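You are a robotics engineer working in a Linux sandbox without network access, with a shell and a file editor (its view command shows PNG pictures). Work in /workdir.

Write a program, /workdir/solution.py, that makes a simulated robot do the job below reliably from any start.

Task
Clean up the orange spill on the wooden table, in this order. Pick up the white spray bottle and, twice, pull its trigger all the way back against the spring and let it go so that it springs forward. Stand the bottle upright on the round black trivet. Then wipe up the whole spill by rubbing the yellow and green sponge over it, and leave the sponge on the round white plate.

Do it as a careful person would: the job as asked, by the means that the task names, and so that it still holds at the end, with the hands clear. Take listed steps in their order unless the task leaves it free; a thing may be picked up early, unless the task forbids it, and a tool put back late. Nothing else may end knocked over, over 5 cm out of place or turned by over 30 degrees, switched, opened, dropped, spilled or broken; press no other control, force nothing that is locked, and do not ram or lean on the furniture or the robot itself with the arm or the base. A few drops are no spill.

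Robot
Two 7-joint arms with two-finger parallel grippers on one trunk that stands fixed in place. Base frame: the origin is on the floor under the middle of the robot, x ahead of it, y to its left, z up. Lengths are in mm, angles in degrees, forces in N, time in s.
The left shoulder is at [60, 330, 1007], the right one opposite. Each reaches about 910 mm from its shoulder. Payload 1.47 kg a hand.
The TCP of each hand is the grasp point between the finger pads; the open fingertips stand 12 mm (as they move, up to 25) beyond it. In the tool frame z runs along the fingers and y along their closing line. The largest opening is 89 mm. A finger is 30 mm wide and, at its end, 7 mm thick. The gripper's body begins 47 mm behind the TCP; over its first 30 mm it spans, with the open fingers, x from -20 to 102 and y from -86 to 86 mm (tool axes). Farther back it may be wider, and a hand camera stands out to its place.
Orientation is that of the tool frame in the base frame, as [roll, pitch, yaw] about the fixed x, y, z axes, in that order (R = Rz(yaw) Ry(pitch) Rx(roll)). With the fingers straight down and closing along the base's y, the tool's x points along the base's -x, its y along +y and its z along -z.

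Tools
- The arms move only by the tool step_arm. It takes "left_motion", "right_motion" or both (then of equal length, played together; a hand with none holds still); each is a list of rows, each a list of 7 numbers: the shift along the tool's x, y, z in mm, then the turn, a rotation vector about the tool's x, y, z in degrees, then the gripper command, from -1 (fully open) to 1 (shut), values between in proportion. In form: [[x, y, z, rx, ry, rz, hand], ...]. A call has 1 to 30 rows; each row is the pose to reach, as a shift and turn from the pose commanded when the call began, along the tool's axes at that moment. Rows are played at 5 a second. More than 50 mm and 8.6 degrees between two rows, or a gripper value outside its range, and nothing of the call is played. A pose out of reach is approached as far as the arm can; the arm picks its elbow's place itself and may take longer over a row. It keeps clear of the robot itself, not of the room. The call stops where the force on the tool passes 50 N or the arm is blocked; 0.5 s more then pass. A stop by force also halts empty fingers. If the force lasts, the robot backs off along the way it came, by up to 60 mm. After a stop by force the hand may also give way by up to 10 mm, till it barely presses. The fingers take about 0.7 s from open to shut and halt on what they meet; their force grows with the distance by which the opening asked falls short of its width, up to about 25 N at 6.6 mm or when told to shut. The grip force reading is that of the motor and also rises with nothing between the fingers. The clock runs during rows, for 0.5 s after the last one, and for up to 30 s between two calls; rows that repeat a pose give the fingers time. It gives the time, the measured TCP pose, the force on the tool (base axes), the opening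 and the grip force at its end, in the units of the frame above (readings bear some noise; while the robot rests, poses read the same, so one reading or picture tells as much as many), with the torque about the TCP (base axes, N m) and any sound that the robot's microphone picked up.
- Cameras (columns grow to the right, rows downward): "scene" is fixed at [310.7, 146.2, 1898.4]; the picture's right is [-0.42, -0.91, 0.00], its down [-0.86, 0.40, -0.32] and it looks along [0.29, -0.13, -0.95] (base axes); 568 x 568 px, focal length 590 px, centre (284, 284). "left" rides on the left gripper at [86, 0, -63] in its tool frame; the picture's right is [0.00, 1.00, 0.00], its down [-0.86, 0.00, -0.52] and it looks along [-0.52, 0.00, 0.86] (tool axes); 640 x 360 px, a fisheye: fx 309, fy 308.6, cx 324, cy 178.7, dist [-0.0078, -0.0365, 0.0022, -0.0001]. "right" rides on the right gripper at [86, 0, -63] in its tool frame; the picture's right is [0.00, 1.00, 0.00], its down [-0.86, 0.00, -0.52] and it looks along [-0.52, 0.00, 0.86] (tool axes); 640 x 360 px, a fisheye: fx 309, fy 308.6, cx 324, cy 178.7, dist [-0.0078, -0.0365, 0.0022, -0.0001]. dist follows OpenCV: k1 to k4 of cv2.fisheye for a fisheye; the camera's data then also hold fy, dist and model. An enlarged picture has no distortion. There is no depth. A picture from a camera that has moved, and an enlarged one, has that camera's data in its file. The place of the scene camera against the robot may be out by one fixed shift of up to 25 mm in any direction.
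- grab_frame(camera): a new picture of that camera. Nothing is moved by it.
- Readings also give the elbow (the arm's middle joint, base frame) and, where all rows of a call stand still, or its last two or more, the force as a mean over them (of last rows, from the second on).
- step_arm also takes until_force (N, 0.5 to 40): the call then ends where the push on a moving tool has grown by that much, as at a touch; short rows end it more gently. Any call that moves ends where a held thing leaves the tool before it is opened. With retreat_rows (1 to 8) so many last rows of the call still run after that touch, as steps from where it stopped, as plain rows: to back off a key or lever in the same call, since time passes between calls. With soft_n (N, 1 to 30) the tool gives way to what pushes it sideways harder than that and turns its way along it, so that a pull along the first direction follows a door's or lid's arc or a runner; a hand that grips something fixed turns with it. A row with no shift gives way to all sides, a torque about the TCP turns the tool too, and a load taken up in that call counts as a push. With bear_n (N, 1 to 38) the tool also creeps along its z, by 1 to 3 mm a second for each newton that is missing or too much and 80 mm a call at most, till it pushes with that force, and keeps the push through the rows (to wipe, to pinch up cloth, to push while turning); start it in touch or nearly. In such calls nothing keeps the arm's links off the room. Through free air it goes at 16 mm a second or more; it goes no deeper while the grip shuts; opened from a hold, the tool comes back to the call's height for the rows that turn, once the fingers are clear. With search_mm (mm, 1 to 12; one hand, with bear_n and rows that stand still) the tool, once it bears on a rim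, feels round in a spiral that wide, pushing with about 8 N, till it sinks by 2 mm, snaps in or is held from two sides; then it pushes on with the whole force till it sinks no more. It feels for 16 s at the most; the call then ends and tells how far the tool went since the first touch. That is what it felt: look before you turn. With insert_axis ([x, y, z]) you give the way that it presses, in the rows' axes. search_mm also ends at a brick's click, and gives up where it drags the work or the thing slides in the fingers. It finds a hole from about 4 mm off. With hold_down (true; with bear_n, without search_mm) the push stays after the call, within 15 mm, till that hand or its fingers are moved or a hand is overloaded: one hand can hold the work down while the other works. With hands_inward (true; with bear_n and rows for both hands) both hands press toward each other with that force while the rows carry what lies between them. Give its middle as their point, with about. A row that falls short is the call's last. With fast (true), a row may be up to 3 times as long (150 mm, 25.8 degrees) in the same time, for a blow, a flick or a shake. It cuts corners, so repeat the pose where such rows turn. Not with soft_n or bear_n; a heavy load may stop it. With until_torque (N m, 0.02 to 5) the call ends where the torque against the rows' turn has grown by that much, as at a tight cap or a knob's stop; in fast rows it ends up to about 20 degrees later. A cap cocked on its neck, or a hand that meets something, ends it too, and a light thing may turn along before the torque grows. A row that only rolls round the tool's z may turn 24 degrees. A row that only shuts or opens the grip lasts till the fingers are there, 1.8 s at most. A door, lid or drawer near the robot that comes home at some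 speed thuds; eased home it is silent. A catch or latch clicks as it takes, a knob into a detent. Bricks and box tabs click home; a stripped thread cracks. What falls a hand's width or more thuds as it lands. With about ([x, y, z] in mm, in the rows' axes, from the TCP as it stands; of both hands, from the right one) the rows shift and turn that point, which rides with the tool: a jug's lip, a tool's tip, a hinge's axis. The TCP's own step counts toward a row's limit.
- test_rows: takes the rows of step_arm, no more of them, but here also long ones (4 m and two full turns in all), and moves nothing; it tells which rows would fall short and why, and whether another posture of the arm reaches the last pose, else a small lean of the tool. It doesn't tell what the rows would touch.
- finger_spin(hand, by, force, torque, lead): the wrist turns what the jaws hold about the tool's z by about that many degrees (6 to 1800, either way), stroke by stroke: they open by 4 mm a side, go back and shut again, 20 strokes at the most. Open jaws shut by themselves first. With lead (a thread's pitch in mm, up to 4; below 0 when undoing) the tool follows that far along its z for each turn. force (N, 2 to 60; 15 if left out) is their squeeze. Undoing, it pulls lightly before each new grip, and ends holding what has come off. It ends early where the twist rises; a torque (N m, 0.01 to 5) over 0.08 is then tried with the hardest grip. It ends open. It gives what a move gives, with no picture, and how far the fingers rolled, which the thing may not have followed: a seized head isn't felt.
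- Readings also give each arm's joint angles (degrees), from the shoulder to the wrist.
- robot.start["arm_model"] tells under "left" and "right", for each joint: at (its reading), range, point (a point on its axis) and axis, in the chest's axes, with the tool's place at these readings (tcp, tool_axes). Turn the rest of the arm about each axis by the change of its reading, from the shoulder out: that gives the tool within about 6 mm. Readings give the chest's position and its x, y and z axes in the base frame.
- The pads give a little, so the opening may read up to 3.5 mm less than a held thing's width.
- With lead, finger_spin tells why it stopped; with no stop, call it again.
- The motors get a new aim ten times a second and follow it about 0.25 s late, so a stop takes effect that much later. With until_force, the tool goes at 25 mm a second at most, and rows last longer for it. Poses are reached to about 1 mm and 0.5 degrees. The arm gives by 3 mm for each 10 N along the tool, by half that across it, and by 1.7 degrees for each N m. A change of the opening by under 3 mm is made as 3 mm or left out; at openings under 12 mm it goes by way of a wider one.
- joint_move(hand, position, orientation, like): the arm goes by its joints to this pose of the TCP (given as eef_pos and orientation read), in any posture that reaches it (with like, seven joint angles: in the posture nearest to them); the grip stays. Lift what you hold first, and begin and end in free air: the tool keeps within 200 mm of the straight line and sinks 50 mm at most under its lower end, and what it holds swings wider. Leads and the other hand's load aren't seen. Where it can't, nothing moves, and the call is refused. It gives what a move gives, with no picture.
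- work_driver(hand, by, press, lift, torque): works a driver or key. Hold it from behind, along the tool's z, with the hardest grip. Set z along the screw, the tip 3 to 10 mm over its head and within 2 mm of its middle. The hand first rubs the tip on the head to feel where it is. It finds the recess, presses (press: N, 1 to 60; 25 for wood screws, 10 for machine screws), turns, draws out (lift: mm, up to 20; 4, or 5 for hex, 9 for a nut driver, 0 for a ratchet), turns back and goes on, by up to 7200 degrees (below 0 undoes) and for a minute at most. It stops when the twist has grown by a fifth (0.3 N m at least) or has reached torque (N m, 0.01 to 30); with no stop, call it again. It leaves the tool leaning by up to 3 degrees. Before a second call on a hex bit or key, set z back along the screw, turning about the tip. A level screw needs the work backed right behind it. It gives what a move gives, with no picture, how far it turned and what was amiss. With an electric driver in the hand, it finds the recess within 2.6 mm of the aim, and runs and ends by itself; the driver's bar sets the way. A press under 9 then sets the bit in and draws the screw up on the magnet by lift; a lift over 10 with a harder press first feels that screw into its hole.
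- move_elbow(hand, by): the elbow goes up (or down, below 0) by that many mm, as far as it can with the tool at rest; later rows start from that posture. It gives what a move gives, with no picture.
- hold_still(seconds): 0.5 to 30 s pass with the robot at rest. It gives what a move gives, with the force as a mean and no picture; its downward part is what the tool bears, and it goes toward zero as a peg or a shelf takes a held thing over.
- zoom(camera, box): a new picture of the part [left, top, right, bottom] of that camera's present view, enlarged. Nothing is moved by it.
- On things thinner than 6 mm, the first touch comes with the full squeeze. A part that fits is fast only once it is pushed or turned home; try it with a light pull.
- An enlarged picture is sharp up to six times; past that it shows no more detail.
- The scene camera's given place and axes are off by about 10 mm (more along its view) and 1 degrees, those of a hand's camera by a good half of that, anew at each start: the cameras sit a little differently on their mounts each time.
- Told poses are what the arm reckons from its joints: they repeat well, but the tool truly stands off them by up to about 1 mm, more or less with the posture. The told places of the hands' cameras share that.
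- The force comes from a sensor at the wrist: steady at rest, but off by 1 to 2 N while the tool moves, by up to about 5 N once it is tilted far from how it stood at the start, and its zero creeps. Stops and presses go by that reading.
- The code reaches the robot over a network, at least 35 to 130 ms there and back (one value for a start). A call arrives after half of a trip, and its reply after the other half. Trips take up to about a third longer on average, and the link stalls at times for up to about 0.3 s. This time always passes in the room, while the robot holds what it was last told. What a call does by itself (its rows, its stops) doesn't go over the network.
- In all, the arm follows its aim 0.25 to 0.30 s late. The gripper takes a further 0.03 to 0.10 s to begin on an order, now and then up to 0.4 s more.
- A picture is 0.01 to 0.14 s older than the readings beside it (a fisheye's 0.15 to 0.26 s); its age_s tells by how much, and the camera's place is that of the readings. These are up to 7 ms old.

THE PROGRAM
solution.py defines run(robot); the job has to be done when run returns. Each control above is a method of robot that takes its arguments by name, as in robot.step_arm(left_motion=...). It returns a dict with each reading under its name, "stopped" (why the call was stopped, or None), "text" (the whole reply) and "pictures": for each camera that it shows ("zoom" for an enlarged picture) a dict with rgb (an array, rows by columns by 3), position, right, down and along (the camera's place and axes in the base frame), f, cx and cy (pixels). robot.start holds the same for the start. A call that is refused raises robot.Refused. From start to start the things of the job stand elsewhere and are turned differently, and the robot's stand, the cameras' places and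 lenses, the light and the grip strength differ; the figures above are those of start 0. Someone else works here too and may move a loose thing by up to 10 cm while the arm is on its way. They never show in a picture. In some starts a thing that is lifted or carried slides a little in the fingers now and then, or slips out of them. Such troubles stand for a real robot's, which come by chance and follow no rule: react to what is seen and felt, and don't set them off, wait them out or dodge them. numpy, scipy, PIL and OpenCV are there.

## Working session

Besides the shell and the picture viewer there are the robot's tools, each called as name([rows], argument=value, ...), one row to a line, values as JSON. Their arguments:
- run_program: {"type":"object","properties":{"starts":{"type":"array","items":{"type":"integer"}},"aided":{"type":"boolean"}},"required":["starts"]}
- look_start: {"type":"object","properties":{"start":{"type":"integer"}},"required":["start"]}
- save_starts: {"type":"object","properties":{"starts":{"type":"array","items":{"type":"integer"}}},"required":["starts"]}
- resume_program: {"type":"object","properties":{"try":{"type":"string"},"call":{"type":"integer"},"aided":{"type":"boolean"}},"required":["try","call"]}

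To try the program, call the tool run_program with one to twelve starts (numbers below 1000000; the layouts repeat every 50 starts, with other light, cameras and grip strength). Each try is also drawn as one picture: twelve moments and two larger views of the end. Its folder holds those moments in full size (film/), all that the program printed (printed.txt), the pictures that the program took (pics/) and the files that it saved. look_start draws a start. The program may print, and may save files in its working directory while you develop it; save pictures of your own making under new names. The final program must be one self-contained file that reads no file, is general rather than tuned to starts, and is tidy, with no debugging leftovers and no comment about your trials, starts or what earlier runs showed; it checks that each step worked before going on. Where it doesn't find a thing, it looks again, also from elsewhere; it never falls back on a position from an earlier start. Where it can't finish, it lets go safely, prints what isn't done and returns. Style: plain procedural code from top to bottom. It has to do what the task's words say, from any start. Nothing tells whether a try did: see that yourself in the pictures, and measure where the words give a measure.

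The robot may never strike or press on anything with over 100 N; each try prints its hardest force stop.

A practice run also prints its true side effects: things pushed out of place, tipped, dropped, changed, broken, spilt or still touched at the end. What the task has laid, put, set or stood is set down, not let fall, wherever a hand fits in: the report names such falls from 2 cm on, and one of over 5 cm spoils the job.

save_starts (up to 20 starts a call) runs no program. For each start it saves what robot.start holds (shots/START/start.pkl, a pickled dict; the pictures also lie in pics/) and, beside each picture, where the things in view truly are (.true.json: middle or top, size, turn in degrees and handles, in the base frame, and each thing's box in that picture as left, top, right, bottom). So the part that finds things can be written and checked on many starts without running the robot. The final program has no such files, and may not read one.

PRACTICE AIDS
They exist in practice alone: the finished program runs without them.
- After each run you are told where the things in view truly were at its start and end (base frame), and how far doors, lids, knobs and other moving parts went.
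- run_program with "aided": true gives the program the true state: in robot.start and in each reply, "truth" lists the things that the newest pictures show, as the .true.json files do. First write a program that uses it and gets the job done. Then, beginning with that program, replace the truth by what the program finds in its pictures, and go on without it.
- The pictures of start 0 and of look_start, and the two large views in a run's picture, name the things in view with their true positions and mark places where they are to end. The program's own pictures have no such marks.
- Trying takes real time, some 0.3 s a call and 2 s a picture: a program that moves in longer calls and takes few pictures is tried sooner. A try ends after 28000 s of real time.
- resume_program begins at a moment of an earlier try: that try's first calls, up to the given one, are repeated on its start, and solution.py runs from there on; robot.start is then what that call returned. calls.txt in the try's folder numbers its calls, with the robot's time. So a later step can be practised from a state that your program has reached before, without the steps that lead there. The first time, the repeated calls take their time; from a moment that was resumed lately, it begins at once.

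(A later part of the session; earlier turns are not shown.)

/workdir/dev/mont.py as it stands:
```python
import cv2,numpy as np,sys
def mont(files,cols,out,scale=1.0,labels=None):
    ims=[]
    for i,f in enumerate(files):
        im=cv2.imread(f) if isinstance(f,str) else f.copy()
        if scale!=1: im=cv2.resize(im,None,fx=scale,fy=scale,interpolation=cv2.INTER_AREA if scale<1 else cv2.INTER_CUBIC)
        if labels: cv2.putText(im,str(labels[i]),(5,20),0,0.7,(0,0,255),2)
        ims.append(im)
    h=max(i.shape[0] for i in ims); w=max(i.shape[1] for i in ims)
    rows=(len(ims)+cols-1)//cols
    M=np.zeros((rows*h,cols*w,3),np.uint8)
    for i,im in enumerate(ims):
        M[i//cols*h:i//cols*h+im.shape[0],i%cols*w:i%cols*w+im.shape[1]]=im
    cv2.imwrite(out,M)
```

View /workdir/dev/m1.png

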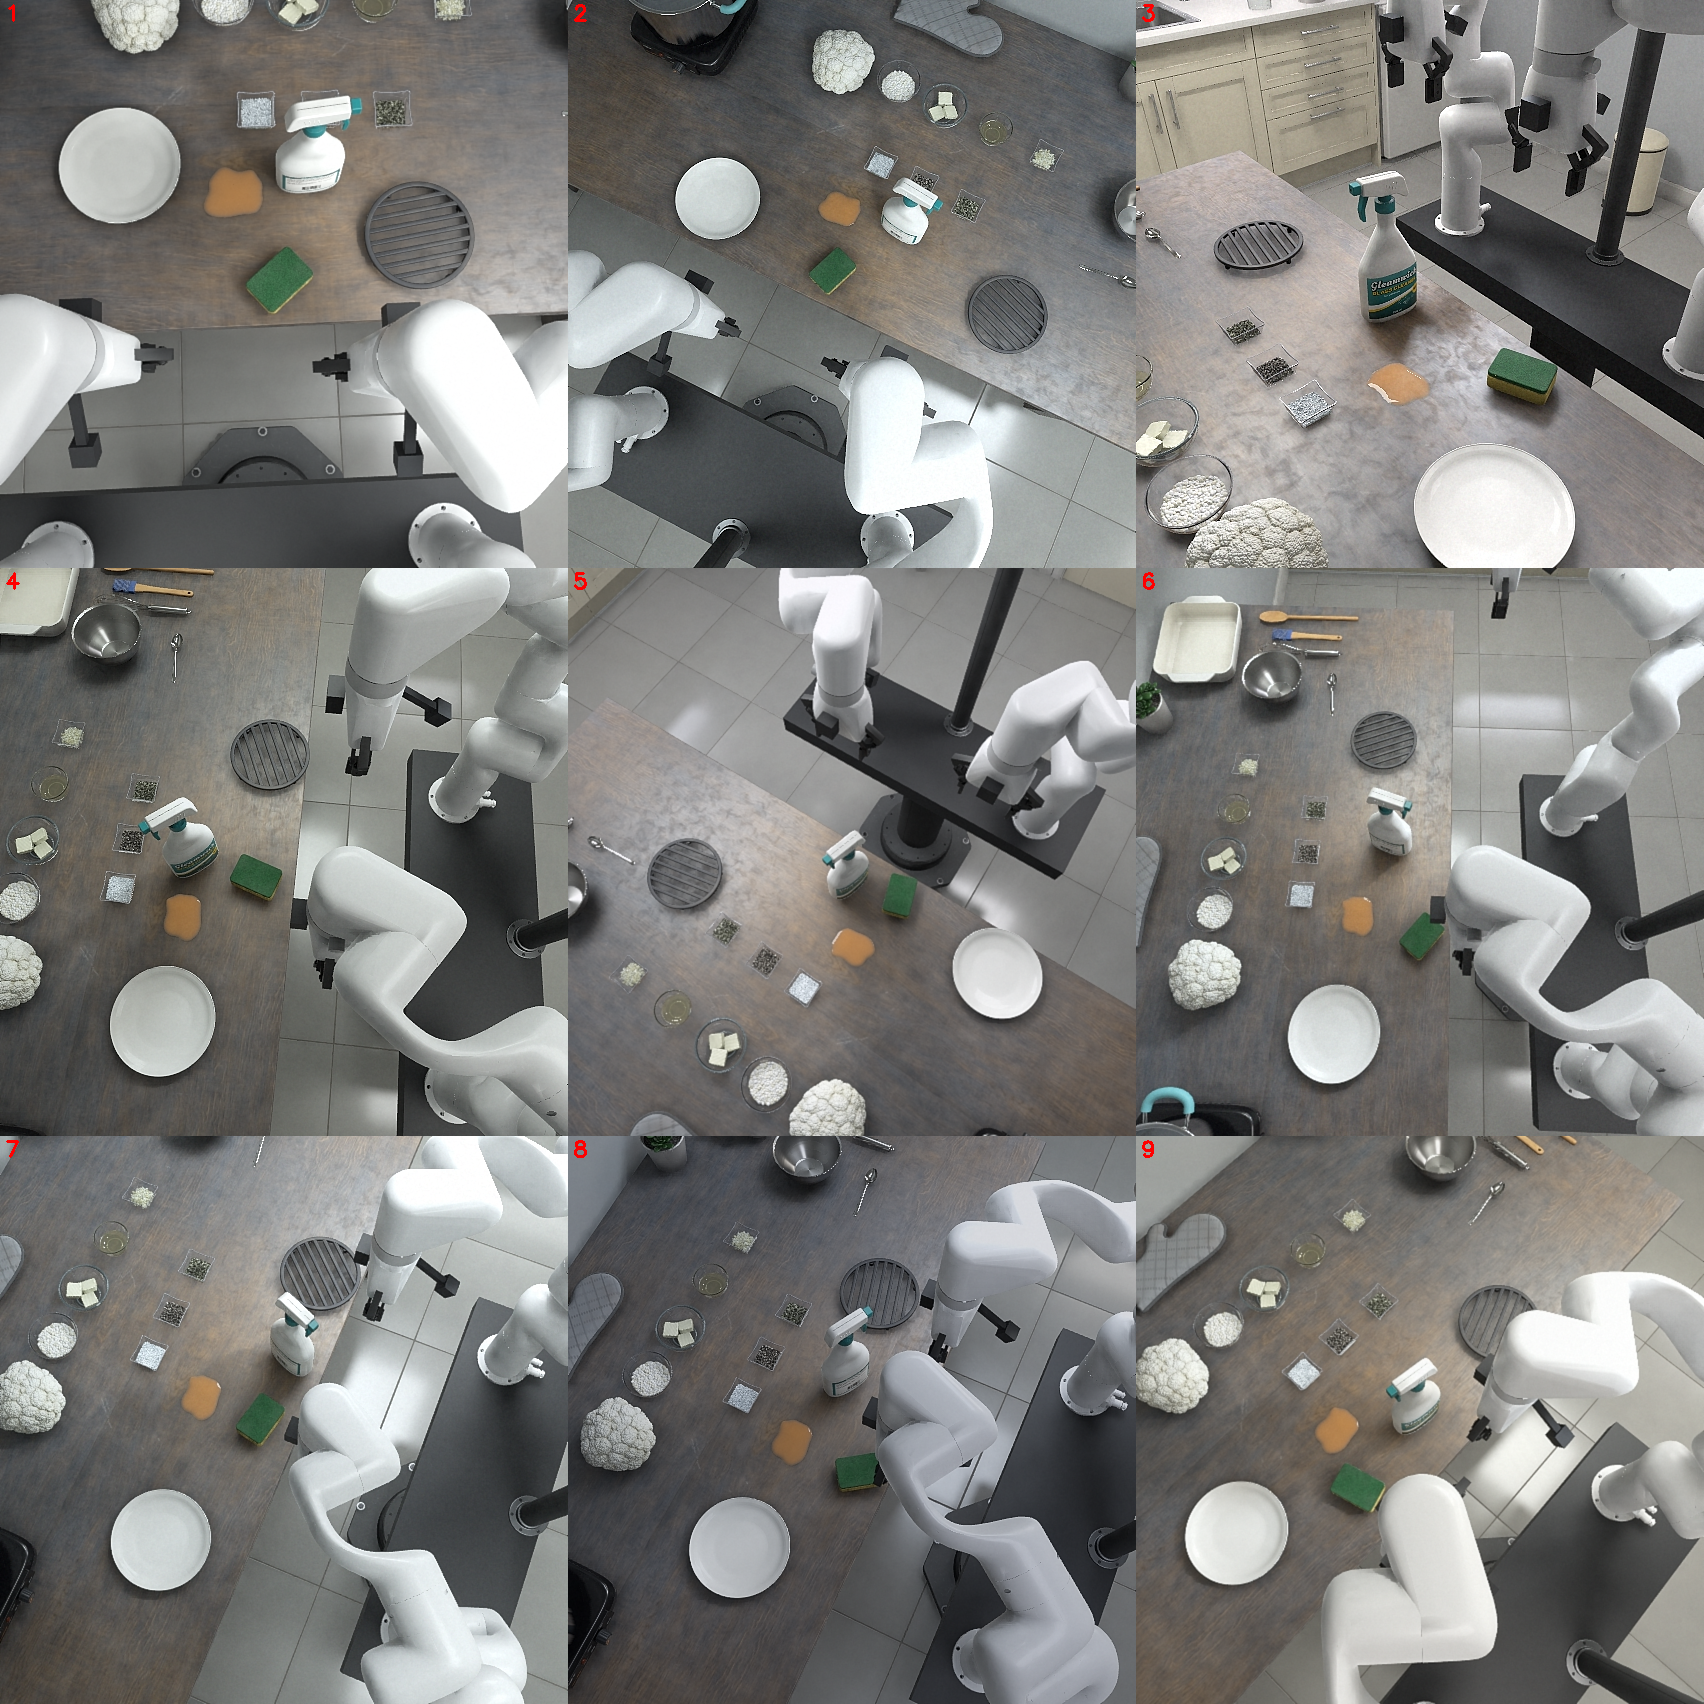

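View /workdir/dev/m2.png

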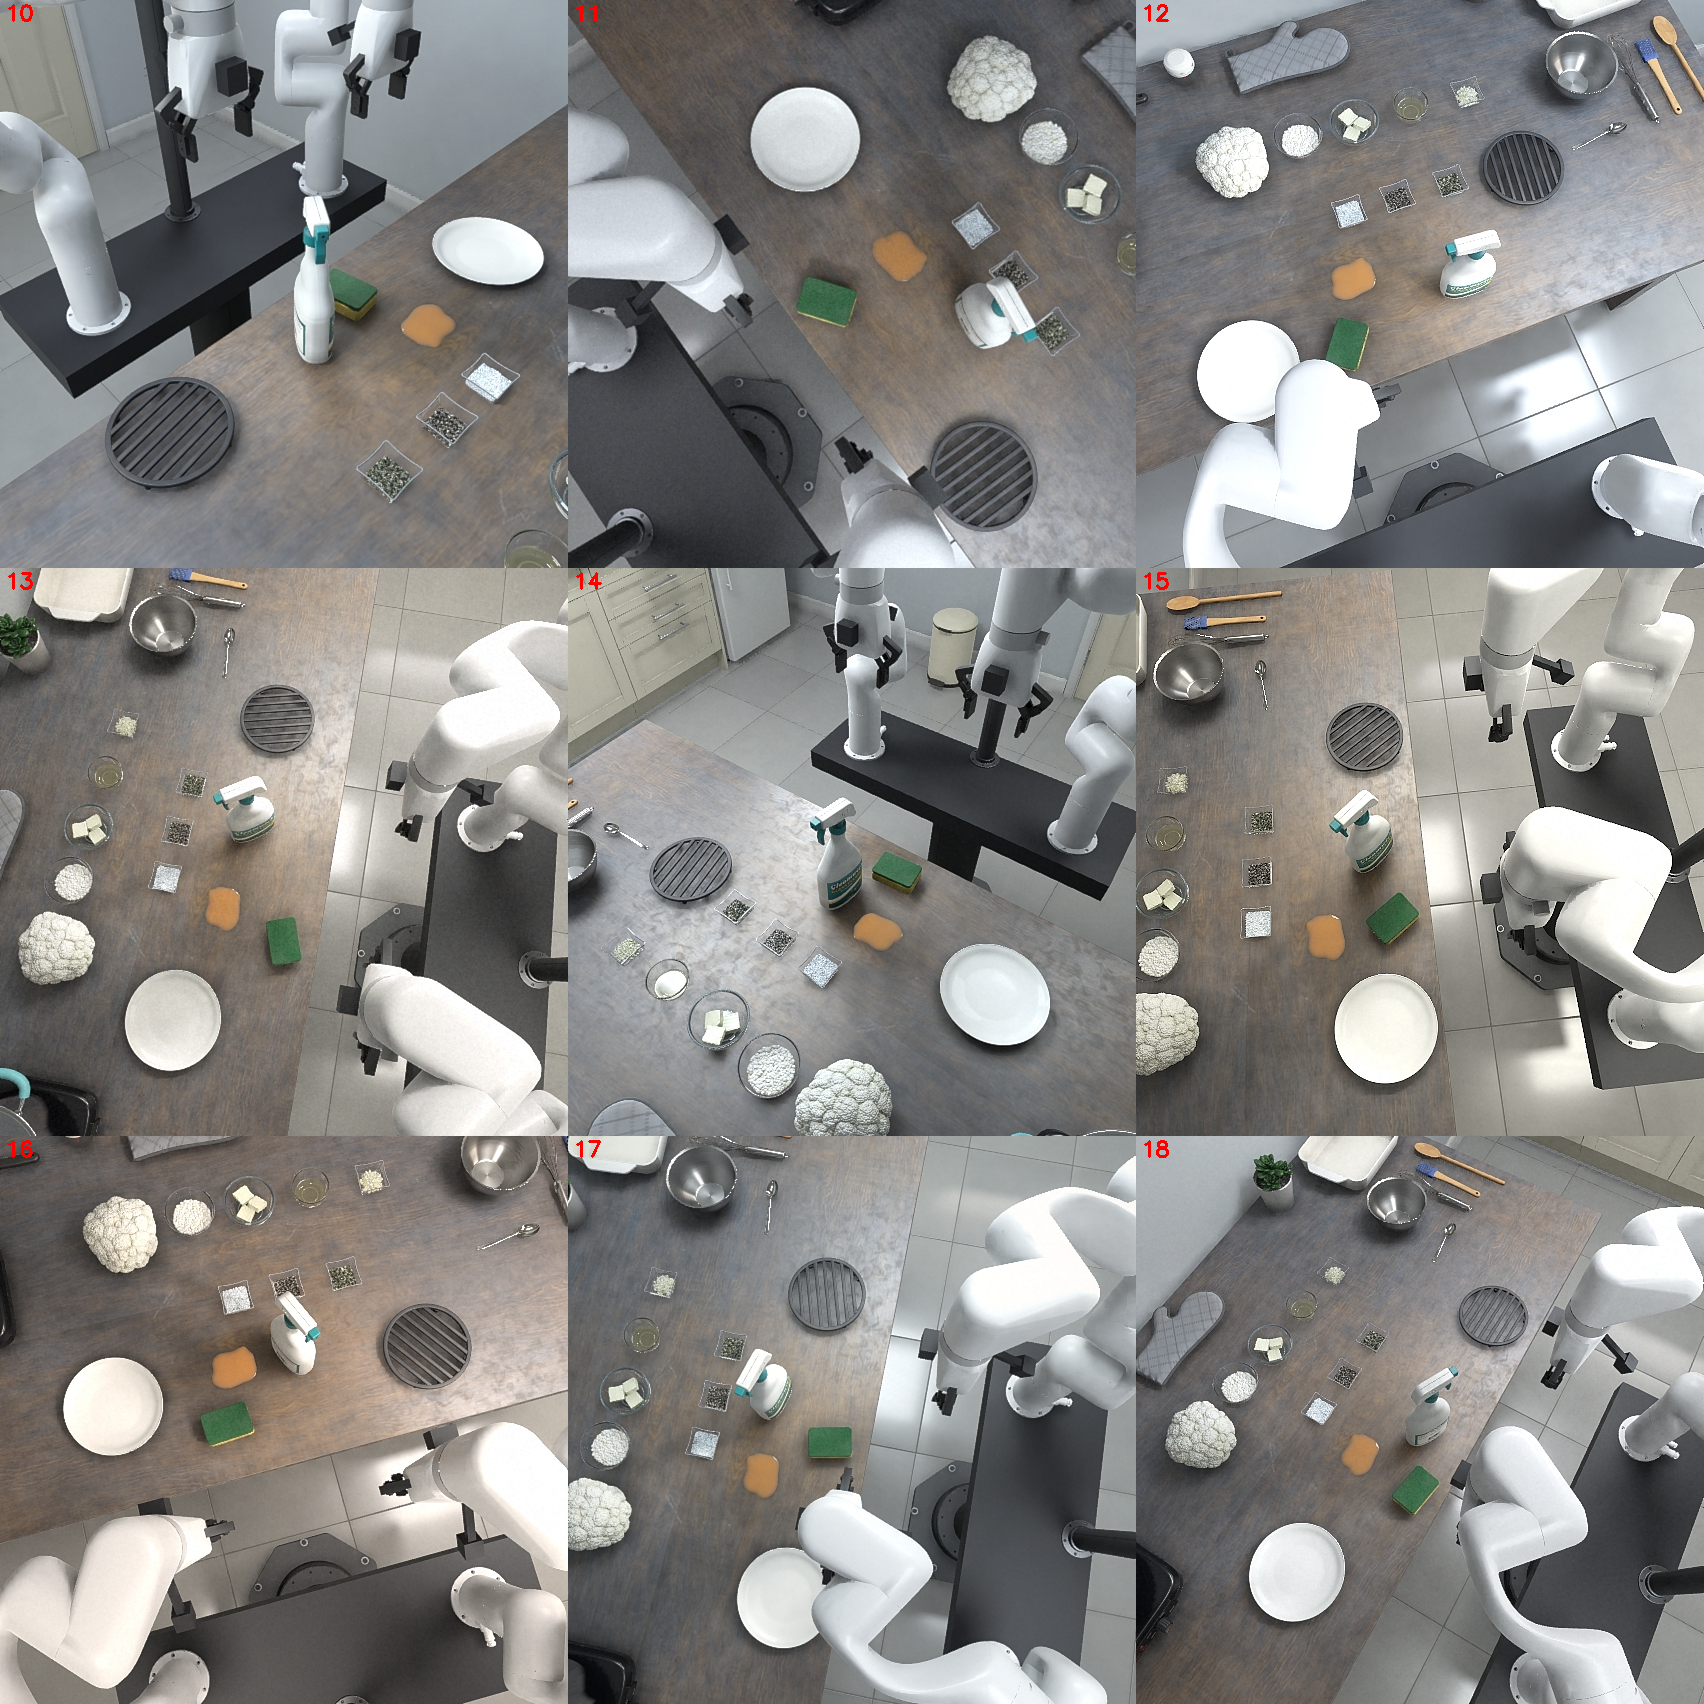

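```bash
cd /workdir; cat > dev/lib.py <<'E'
import numpy as np, cv2, pickle, time
from scipy.spatial.transform import Rotation as Rot

S = {"r": None, "grip": {"left": -1.0, "right": -1.0}}

def pose(hand):
    r = S["r"]
    return np.array(r[hand + "_eef_pos"], float), Rot.from_euler("xyz", r[hand + "_orientation"], degrees=True).as_matrix()

def frame(z, x):
    z = np.array(z, float); z /= np.linalg.norm(z)
    x = np.array(x, float); x -= z * (x @ z); x /= np.linalg.norm(x)
    return np.column_stack([x, np.cross(z, x), z])

def down(yaw):
    a = np.radians(yaw)
    return frame([0, 0, -1], [-np.cos(a), -np.sin(a), 0])

def rows_to(hand, p, R, step=40, turn=8, g=None):
    p0, R0 = pose(hand)
    d = R0.T @ (np.array(p, float) - p0)
    w = Rot.from_matrix(R0.T @ R).as_rotvec(degrees=True)
    n = max(1, int(np.ceil(max(np.linalg.norm(d) / step, np.linalg.norm(w) / turn))))
    g = S["grip"][hand] if g is None else g
    return [[*map(float, d * k / n), *map(float, w * k / n), g] for k in range(1, n + 1)]

def move(robot, hand, p, R=None, step=40, turn=8, **kw):
    if R is None: R = pose(hand)[1]
    for _ in range(6):
        rows = rows_to(hand, p, R, step, turn)
        S["r"] = robot.step_arm(**{hand + "_motion": rows[:30]}, **kw)
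        if len(rows) <= 30 or S["r"]["stopped"]: break
    q, Q = pose(hand)
    print("move", hand, np.round(p), "err", np.round(q - p, 1), round(float(np.degrees(Rot.from_matrix(Q.T @ R).magnitude())), 1), S["r"]["stopped"], S["r"][hand + "_joint angles"], "F", S["r"][hand + "_force"], "t", S["r"]["t"])
    return S["r"]

def grip(robot, hand, g, n=1):
    S["grip"][hand] = g
    S["r"] = r = robot.step_arm(**{hand + "_motion": [[0, 0, 0, 0, 0, 0, g]] * n})
    print("grip", hand, g, "gap", r[hand + "_finger_gap"], r[hand + "_finger_force"], "F", r["left_force"], r["right_force"], "T", r["left_torque"], r["right_torque"], r["stopped"])
    return r

def project(cam, P):
    d = np.atleast_2d(np.array(P, float)) - cam["position"]
    x, y, z = d @ cam["right"], d @ cam["down"], d @ cam["along"]
    if cam.get("model") == "fisheye":
        r = np.hypot(x, y) + 1e-9
        th = np.arctan2(r, z); k = cam["dist"]
        td = th * (1 + k[0] * th**2 + k[1] * th**4 + k[2] * th**6 + k[3] * th**8)
        return np.column_stack([cam["cx"] + cam["f"] * td * x / r, cam["cy"] + cam["fy"] * td * y / r])
    return np.column_stack([cam["cx"] + cam["f"] * x / z, cam["cy"] + cam.get("fy", cam["f"]) * y / z])

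def truth(r, name):
    for t in r["truth"]:
        if t["name"] == name: return t
E
cat dev/lib.py > solution.py; cat >> solution.py <<'E'

def shot(robot, camname, pts, name):
    r = robot.grab_frame(camera=camname)
    cam = r["pictures"][camname]
    uv = project(cam, pts)
    H, W = cam["rgb"].shape[:2]
    box = [int(max(0, uv[:,0].min())), int(max(0, uv[:,1].min())), int(min(W, uv[:,0].max())), int(min(H, uv[:,1].max()))]
    z = robot.zoom(camera=camname, box=box)
    print(name, box, {k: (v if k != "rgb" else v.shape) for k, v in z["pictures"]["zoom"].items()})
    pickle.dump({"full": cam, "zoom": z["pictures"]["zoom"], "truth": r.get("truth")}, open(name + ".pkl", "wb"))

def run(robot):
    S["r"] = robot.start
    print(robot.start["truth"])
    b = truth(robot.start, "spray bottle")
    c = np.array(b["centre"]); a = np.radians(b["yaw"])
    head = np.array([[c[0] + i, c[1] + j, k] for i in (-65, 65) for j in (-65, 65) for k in (1030, 1140)])
    allb = np.array([[c[0] + i, c[1] + j, k] for i in (-65, 65) for j in (-65, 65) for k in (855, 1140)])
    shot(robot, "scene", head, "s_head")
    shot(robot, "scene", allb, "s_all")
    r = move(robot, "left", [380, 350, 1300], down(0))
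    print(r["text"]); print(r.keys(), list(r["pictures"]))
    move(robot, "right", [380, -200, 1330], down(0))
    move(robot, "right", [c[0], c[1], 1250], down(0))
    shot(robot, "right", head, "r_top")
    move(robot, "right", [380, -350, 1330], down(0))
    # side view with the left hand, level, camera below
    R = frame([0, -1, 0], [0, 0, -1])
    print(robot.test_rows(left_motion=rows_to("left", [c[0], c[1] + 200, 1130], R))["text"])
    R2 = frame([0, -1, 0], [0, 0, 1])
    print(robot.test_rows(left_motion=rows_to("left", [c[0], c[1] + 200, 1130], R2))["text"])
    move(robot, "left", [c[0], c[1] + 300, 1250], down(-90))
    move(robot, "left", [c[0], c[1] + 250, 1150], frame([0, -1, -1.4], [0, 1, 0]))
    shot(robot, "left", head, "l_side")
    move(robot, "left", [c[0], c[1] + 200, 1050], frame([0, -1, -0.6], [0, 1, 0]))
    shot(robot, "left", head, "l_side2")
    shot(robot, "left", allb, "l_side3")
E
```

```text
(no output)
```

run_program(starts=[3], aided=true)

```text
start 3: the program ran to its end; ended at 13 s after 21 calls; force stops 0; side effects: sponge was laid on the spill, not wiped over it; picture: runs/002_start3/film.png
truly, at the start (base frame, mm): spray bottle middle [502.0, -54.0, 995.0], turned 173.0 degrees; spray bottle trigger middle [539.0, -59.0, 1085.0], turned to -0.0 degrees (shut 0.0, open 20.0); trivet middle [580.0, -384.0, 869.0], turned 80.0 degrees; sponge middle [456.0, 225.0, 876.0]; side plate middle [658.0, 360.0, 870.0], turned 111.0 degrees
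truly, at the end (base frame, mm): spray bottle middle [502.0, -54.0, 995.0], turned 173.0 degrees; spray bottle trigger middle [539.0, -59.0, 1085.0], turned to -0.0 degrees (shut 0.0, open 20.0); trivet middle [580.0, -384.0, 869.0], turned 80.0 degrees; sponge middle [456.0, 225.0, 876.0]; side plate middle [658.0, 360.0, 870.0], turned 111.0 degrees; salt dish middle [740.0, 60.0, 872.0], turned -91.0 degrees
truly, parts that move: spray bottle trigger turns from 0 (shut) to 20 (open) degrees: -0 at the start, -0 to -0 on the way, -0 at the end
orque', 'left_finger_gap', 'left_finger_force', 'left_joint angles', 'left_elbow', 'right_eef_pos', 'right_orientation', 'right_force', 'right_torque', 'right_finger_gap', 'right_finger_force', 'right_joint angles', 'right_elbow', "left joints allow a turn about the tool's z of", 'chest position', 'chest axes', 'truth', 'pictures']) []
move right [ 380 -200 1330] err [0.7 0.7 0.4] 0.3 None [53.1, 0.2, -31.2, 50.5, 0.3, 129.1, -157.9] F [0.3, 0.1, -0.2] t 3.7
move right [ 502.  -54. 1250.] err [-26.4 -31.5  14.5] 0.3 None [38.0, 30.5, -26.6, 21.3, 17.1, 130.0, -154.3] F [0.0, -0.1, 0.1] t 5.6
r_top [270, 61, 467, 244] {'position': array([ 389.8,  -85.2, 1328.4]), 'right': array([-2.0e-04,  1.0e+00, -2.6e-03]), 'down': array([0.8576, 0.0016, 0.5143]), 'along': array([ 0.5143, -0.0021, -0.8576]), 'f': 890.3, 'cx': 165.7, 'cy': 411.5, 'age_s': 0.226, 'rgb': (640, 640, 3)}
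move right [ 380 -350 1330] err [ 0.7  0.4 -0.5] 0.1 None [58.6, -9.4, -48.5, 57.0, -9.0, 129.0, -175.3] F [0.0, 0.7, 0.0] t 8.0
left hand would fall short: row 12, 13, 14, 15, 16 (row 12: joint 2, 7 at its end (1 is at the shoulder); short by 4.0 mm and 2.0 degrees; another posture of the arm reaches the last pose)
every row is in reach
move left [ 502.  246. 1250.] err [-53.2  45.   22.3] 39.7 None [150.2, -57.5, -29.7, 58.7, -79.3, 154.7, -175.4] F [-0.5, -0.5, 0.3] t 10.1
move left [ 502.  196. 1150.] err [-31.2  55.7  67.5] 30.5 None [160.8, -81.4, -11.0, 79.1, -87.1, 154.0, -175.1] F [-0.2, -0.3, -0.1] t 11.4
l_side [207, 214, 328, 339] {'position': array([ 433.1,  345.3, 1254.7]), 'right': array([ 0.917 ,  0.3931, -0.0676]), 'down': array([ 0.318 , -0.6185,  0.7186]), 'along': array([ 0.2407, -0.6805, -0.6921]), 'f': 1284.7, 'cx': 597.6, 'cy': -147.7, 'age_s': 0.249, 'rgb': (640, 640, 3)}
move left [ 502.  146. 1050.] err [-24.8  83.4 130.8] 38.8 None [162.6, -94.1, -7.4, 91.6, -86.7, 148.5, -175.6] F [-0.1, -0.2, 0.0] t 12.6
l_side2 [222, 199, 348, 324] {'position': array([ 446.1,  330.3, 1201.5]), 'right': array([ 0.9477,  0.3083, -0.082 ]), 'down': array([ 0.2408, -0.5227,  0.8178]), 'along': array([ 0.2092, -0.7949, -0.5696]), 'f': 1364.3, 'cx': 518.2, 'cy': -90.4, 'age_s': 0.231, 'rgb': (640, 640, 3)}
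l_side3 [222, 99, 352, 324] {'position': array([ 446.2,  330.2, 1201.6]), 'right': array([ 0.9477,  0.3083, -0.0821]), 'down': array([ 0.241 , -0.5229,  0.8176]), 'along': array([ 0.2091, -0.7947, -0.5698]), 'f': 789.7, 'cx': 429.0, 'cy': 217.2, 'age_s': 0.251, 'rgb': (640, 640, 3)}
```

```bash
cd /workdir; ls runs/002_start3 runs/002_start3/*/; cat runs/002_start3/printed.txt | head -40; cat runs/002_start3/calls.txt
```

```text
runs/002_start3:
calls.txt
film
film.png
l_side.pkl
l_side2.pkl
l_side3.pkl
pics
printed.txt
r_top.pkl
s_all.pkl
s_head.pkl
solution.py

runs/002_start3/film/:
00_0s.png
01_0s.png
02_0s.png
03_0s.png
04_0s.png
05_0s.png
06_6s.png
07_6s.png
08_11s.png
09_11s.png
10_13s.png
11_13s.png

runs/002_start3/pics/:
000_left.json
000_left.png
000_right.json
000_right.png
000_scene.json
000_scene.png
001_scene.json
001_scene.png
002_zoom.json
002_zoom.png
003_scene.json
003_scene.png
004_zoom.json
004_zoom.png
009_right.json
009_right.png
010_zoom.json
010_zoom.png
017_left.json
017_left.png
018_zoom.json
018_zoom.png
020_left.json
020_left.png
021_zoom.json
021_zoom.png
022_left.json
022_left.png
023_zoom.json
023_zoom.png
[{'name': 'spray bottle', 'centre': [502.0, -54.0, 995.0], 'size': [111.0, 58.0, 270.0], 'yaw': 173.0, 'tilt': 0, 'foot_top_z': [860.0, 1130.0]}, {'name': 'spray bottle trigger', 'centre': [539.0, -59.0, 1085.0], 'handles': [[546.0, -60.0, 1080.0]], 'moves': 'turns', 'axis': [0.12, 0.99, 0.0], 'pivot': [535.0, -58.0, 1108.0], 'now': -0.0, 'shut_open': [0.0, 20.0]}, {'name': 'trivet', 'centre': [580.0, -384.0, 869.0], 'size': [180.0, 180.0, 18.0], 'yaw': 80.0, 'tilt': 0, 'foot_top_z': [860.0, 878.0]}, {'name': 'sponge', 'centre': [456.0, 225.0, 876.0], 'corners': [[501.0, 195.0, 863.0], [467.0, 278.0, 863.0], [411.0, 255.0, 863.0], [445.0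, 172.0, 877.0]], 'top_z': 892.0}, {'name': 'side plate', 'centre': [658.0, 360.0, 870.0], 'size': [200.0, 197.0, 20.0], 'yaw': 111.0, 'tilt': 0, 'foot_top_z': [860.0, 880.0]}]
s_head [192, 144, 312, 262] {'position': array([1030.5,  636.8, 1558.9]), 'right': array([-0.759 ,  0.6511,  0.    ]), 'down': array([ 0.3846,  0.4483, -0.8069]), 'along': array([-0.5254, -0.6124, -0.5907]), 'f': 2946.2, 'cx': 435.5, 'cy': 667.4, 'age_s': 0.033, 'rgb': (568, 568, 3)}
s_all [192, 144, 312, 349] {'position': array([1030.5,  636.8, 1558.9]), 'right': array([-0.759 ,  0.6511,  0.    ]), 'down': array([ 0.3846,  0.4483, -0.8069]), 'along': array([-0.5254, -0.6124, -0.5907]), 'f': 1724.6, 'cx': 372.7, 'cy': 387.9, 'age_s': 0.053, 'rgb': (568, 568, 3)}
move left [ 380  350 1300] err [0.1 0.3 0.4] 0.1 None [35.6, -14.2, -27.9, 70.8, -7.6, 121.5, -175.6] F [-0.1, -0.6, -0.1] t 2.3
t: 2.3
left_eef_pos: [380.1, 350.3, 1300.4]
left_orientation: [-179.9, 0.0, 179.9]
left_force: [-0.1, -0.6, -0.1]
left_torque: [0.08, -0.02, 0.01]
left_finger_gap: 88.8
left_finger_force: 0.0
left_joint angles: [35.6, -14.2, -27.9, 70.8, -7.6, 121.5, -175.6]
left_elbow: [51.9, 366.1, 1302.0]
right_eef_pos: [366.3, -138.7, 1215.6]
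right_orientation: [179.8, 0.0, 179.9]
right_force: [0.0, 0.1, -0.2]
right_torque: [-0.01, 0.0, 0.0]
right_finger_gap: 88.8
right_finger_force: 0.1
right_joint angles: [59.4, -17.0, -20.6, 91.3, -5.9, 104.5, -141.7]
right_elbow: [56.0, -372.9, 1302.0]
left joints allow a turn about the tool's z of: [0.0, -360.0]
chest position: [0.2, -0.1, 1007.0]
chest axes: [[1.0, 0.0, -0.0001], [0.0, 1.0, 0.0001], [0.0001, -0.0001, 1.0]]
dict_keys(['stopped', 'text', 't', 'left_eef_pos', 'left_orientation', 'left_force', 'left_torque', 'left_finger_gap', 'left_finger_force', 'left_joint angles', 'left_elbow', 'right_eef_pos', 'right_orientation', 'right_force', 'right_torque', 'right_finger_gap', 'right_finger_force', 'right_joint angles', 'right_elbow', "left joints allow a turn about the tool's z of", 'chest position', 'chest axes', 'truth', 'pictures']) []
move right [ 380 -200 1330] err [0.7 0.7 0.4] 0.3 None [53.1, 0.2, -31.2, 50.5, 0.3, 129.1, -157.9] F [0.3, 0.1, -0.2] t 3.7
move right [ 502.  -54. 1250.] err [-26.4 -31.5  14.5] 0.3 None [38.0, 30.5, -26.6, 21.3, 17.1, 130.0, -154.3] F [0.0, -0.1, 0.1] t 5.6
r_top [270, 61, 467, 244] {'position': array([ 389.8,  -85.2, 1328.4]), 'right': array([-2.0e-04,  1.0e+00, -2.6e-03]), 'down': array([0.8576, 0.0016, 0.5143]), 'along': array([ 0.5143, -0.0021, -0.8576]), 'f': 890.3, 'cx': 165.7, 'cy': 411.5, 'age_s': 0.226, 'rgb': (640, 640, 3)}
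move right [ 380 -350 1330] err [ 0.7  0.4 -0.5] 0.1 None [58.6, -9.4, -48.5, 57.0, -9.0, 129.0, -175.3] F [0.0, 0.7, 0.0] t 8.0
left hand would fall short: row 12, 13, 14, 15, 16 (row 12: joint 2, 7 at its end (1 is at the shoulder); short by 4.0 mm and 2.0 degrees; another posture of the arm reaches the last pose)
every row is in reach
move left [ 502.  246. 1250.] err [-53.2  45.   22.3] 39.7 None [150.2, -57.5, -29.7, 58.7, -79.3, 154.7, -175.4] F [-0.5, -0.5, 0.3] t 10.1
move left [ 502.  196. 1150.] err [-31.2  55.7  67.5] 30.5 None [160.8, -81.4, -11.0, 79.1, -87.1, 154.0, -175.1] F [-0.2, -0.3, -0.1] t 11.4
l_side [207, 214, 328, 339] {'position': array([ 433.1,  345.3, 1254.7]), 'right': array([ 0.917 ,  0.3931, -0.0676]), 'down': array([ 0.318 , -0.6185,  0.7186]), 'along': array([ 0.2407, -0.6805, -0.6921]), 'f': 1284.7, 'cx': 597.6, 'cy': -147.7, 'age_s': 0.249, 'rgb': (640, 640, 3)}
move left [ 502.  146. 1050.] err [-24.8  83.4 130.8] 38.8 None [162.6, -94.1, -7.4, 91.6, -86.7, 148.5, -175.6] F [-0.1, -0.2, 0.0] t 12.6
l_side2 [222, 199, 348, 324] {'position': array([ 446.1,  330.3, 1201.5]), 'right': array([ 0.9477,  0.3083, -0.082 ]), 'down': array([ 0.2408, -0.5227,  0.8178]), 'along': array([ 0.2092, -0.7949, -0.5696]), 'f': 1364.3, 'cx': 518.2, 'cy': -90.4, 'age_s': 0.231, 'rgb': (640, 640, 3)}
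l_side3 [222, 99, 352, 324] {'position': array([ 446.2,  330.2, 1201.6]), 'right': array([ 0.9477,  0.3083, -0.0821]), 'down': array([ 0.241 , -0.5229,  0.8176]), 'along': array([ 0.2091, -0.7947, -0.5698]), 'f': 789.7, 'cx': 429.0, 'cy': 217.2, 'age_s': 0.251, 'rgb': (640, 640, 3)}
1 0.1 s grab_frame
2 0.1 s zoom
3 0.2 s grab_frame
4 0.3 s zoom
5 2.3 s step_arm
6 3.7 s step_arm
7 5.6 s step_arm
8 5.6 s grab_frame
9 5.7 s zoom
10 8.0 s step_arm
11 8.0 s test_rows
12 8.1 s test_rows
13 10.1 s step_arm
14 11.4 s step_arm
15 11.5 s grab_frame
16 11.6 s zoom
17 12.6 s step_arm
18 12.6 s grab_frame
19 12.7 s zoom
20 12.8 s grab_frame
21 12.8 s zoom
```

View /workdir/runs/002_start3/film.png

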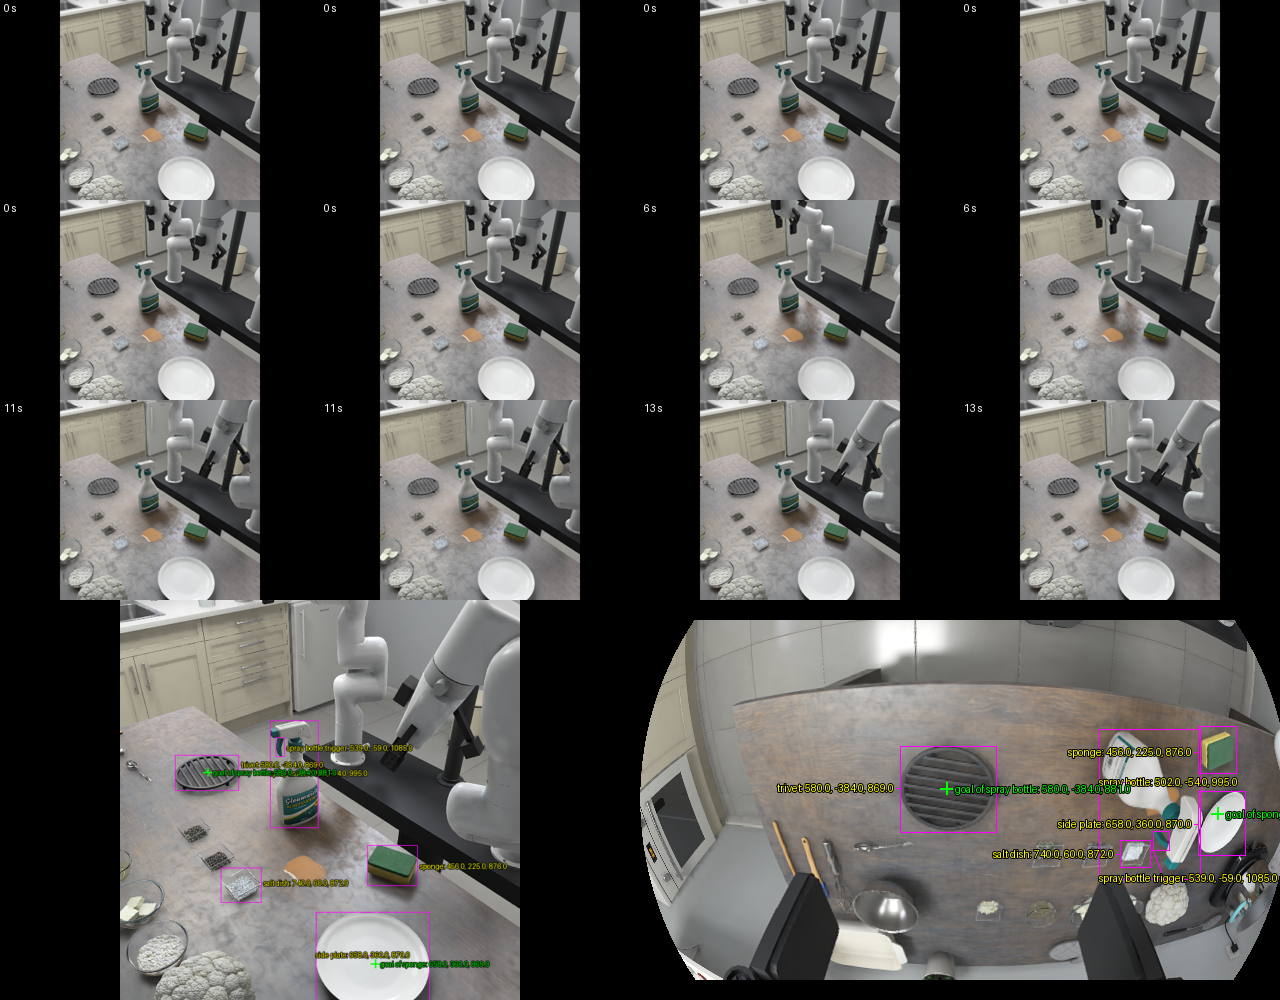

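```bash
cd /workdir; python3 -c "
import sys; sys.path.insert(0,'dev')
from mont import *
mont([f'runs/002_start3/pics/{i}_zoom.png' for i in ['002','004','010','018','021','023']],3,'dev/m1.png')"
```

```text
(no output)
```

View /workdir/dev/m1.png

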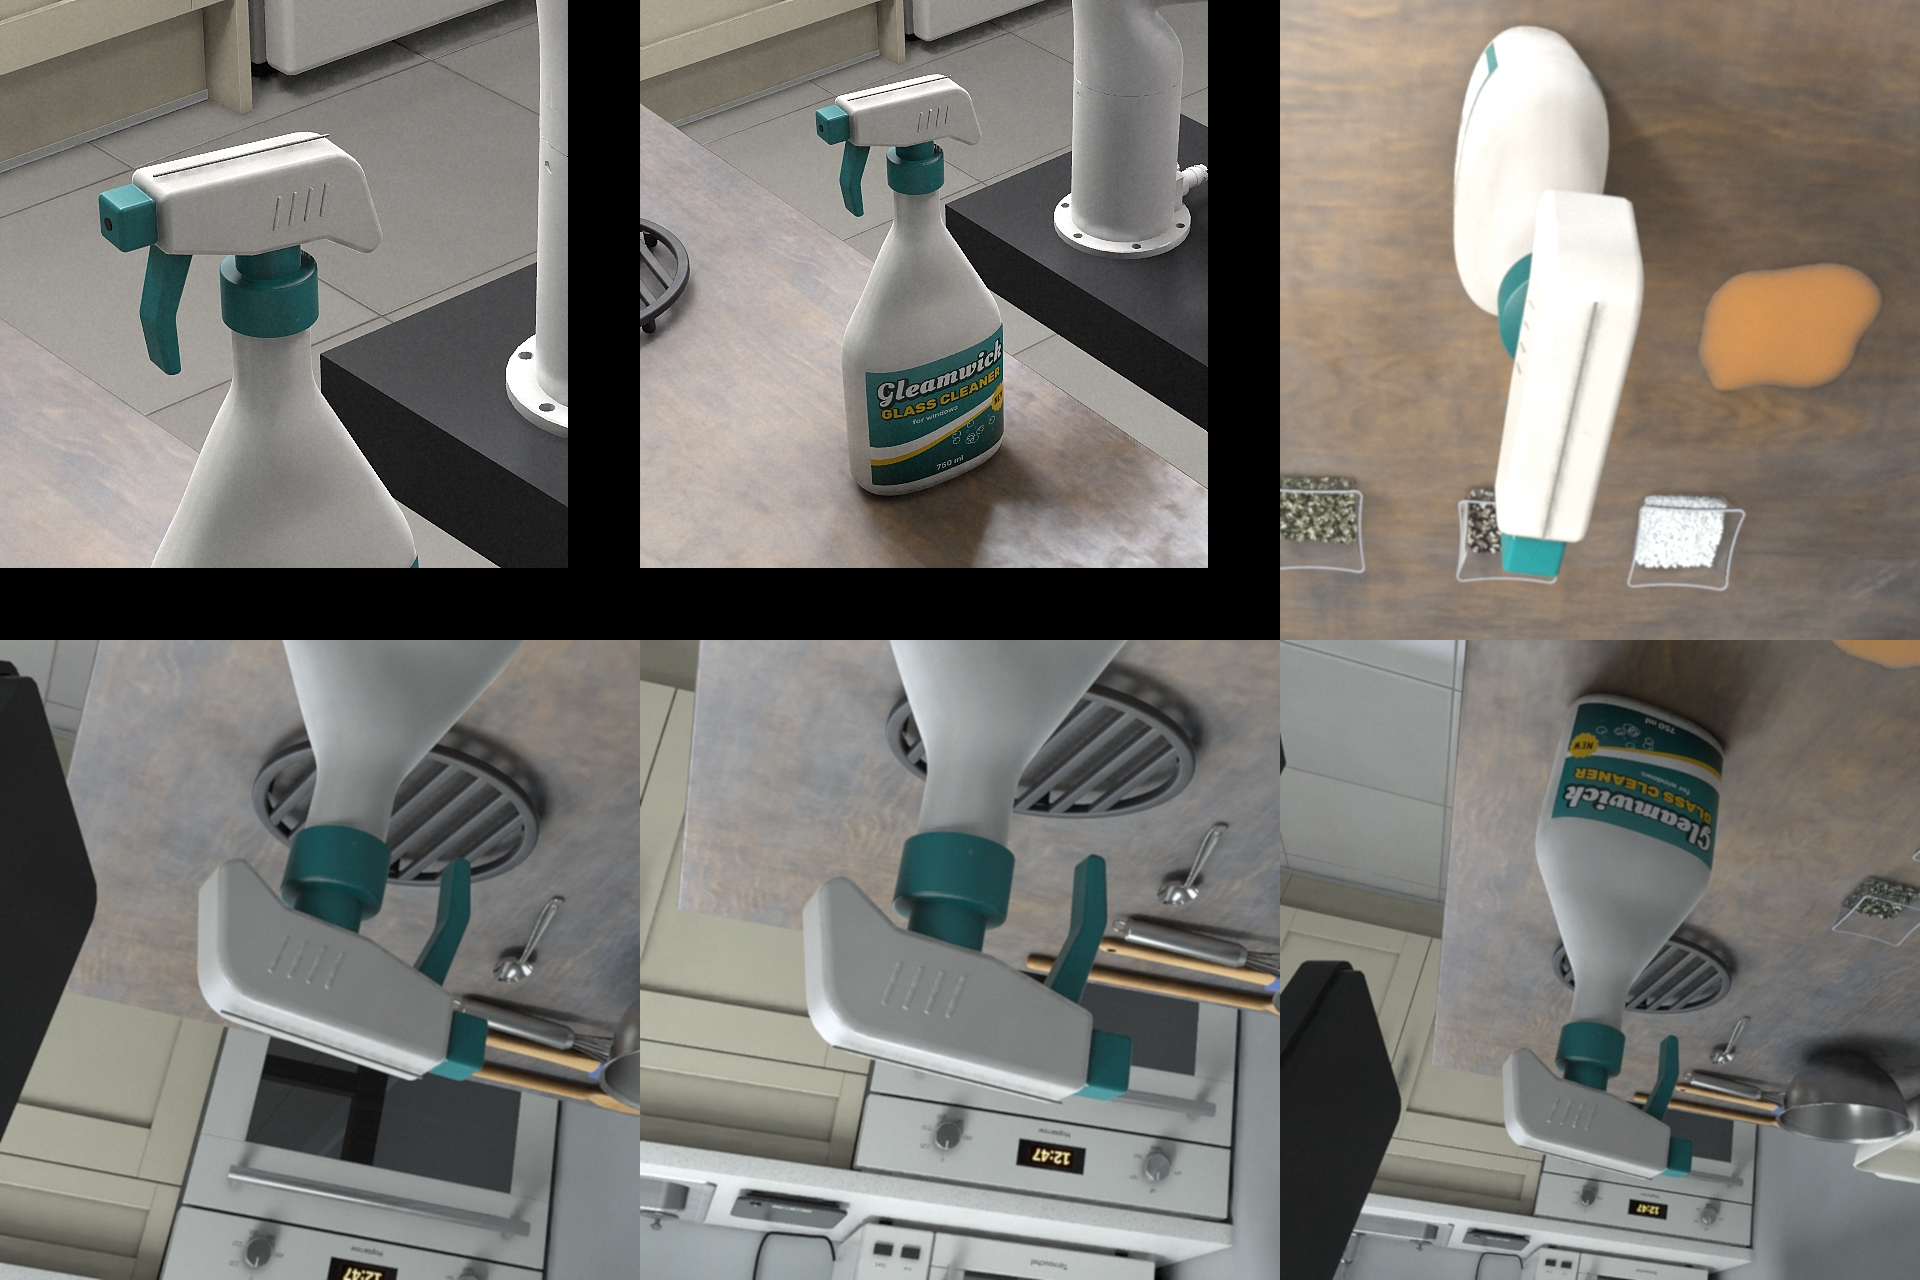

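```bash
cd /workdir; cat > dev/rect.py <<'E'
import sys; sys.path.insert(0,'dev')
from lib import *
from mont import mont
c=np.array([502,-54,860.]); a=np.radians(173.1)
ex=np.array([np.cos(a),np.sin(a),0]); ey=np.array([-np.sin(a),np.cos(a),0])
out=[]
for n in ['s_all','l_side3','l_side2']:
    cam=pickle.load(open(f'runs/002_start3/{n}.pkl','rb'))['zoom']
    s=4
    X,Z=np.meshgrid(np.arange(-80,80,1/s),np.arange(290,-10,-1/s))
    P=c+X[...,None]*ex+Z[...,None]*[0,0,1]
    uv=project(cam,P.reshape(-1,3)).reshape(X.shape+(2,)).astype(np.float32)
    im=cv2.remap(cam['rgb'][...,::-1].copy(),uv[...,0]-.5,uv[...,1]-.5,cv2.INTER_LINEAR)
    for x in range(-80,80,20):
        cv2.line(im,((x+80)*s,0),((x+80)*s,1200),(0,0,255),1); cv2.putText(im,str(x),((x+80)*s+2,12),0,.45,(0,255,255),1)
    for z in range(0,290,20):
        cv2.line(im,(0,(290-z)*s),(640,(290-z)*s),(0,0,255),1); cv2.putText(im,str(z),(2,(290-z)*s-2),0,.45,(0,255,255),1)
    out.append(im)
mont(out,3,'dev/m1.png')
E
python3 dev/rect.py
```

```text
(no output)
```

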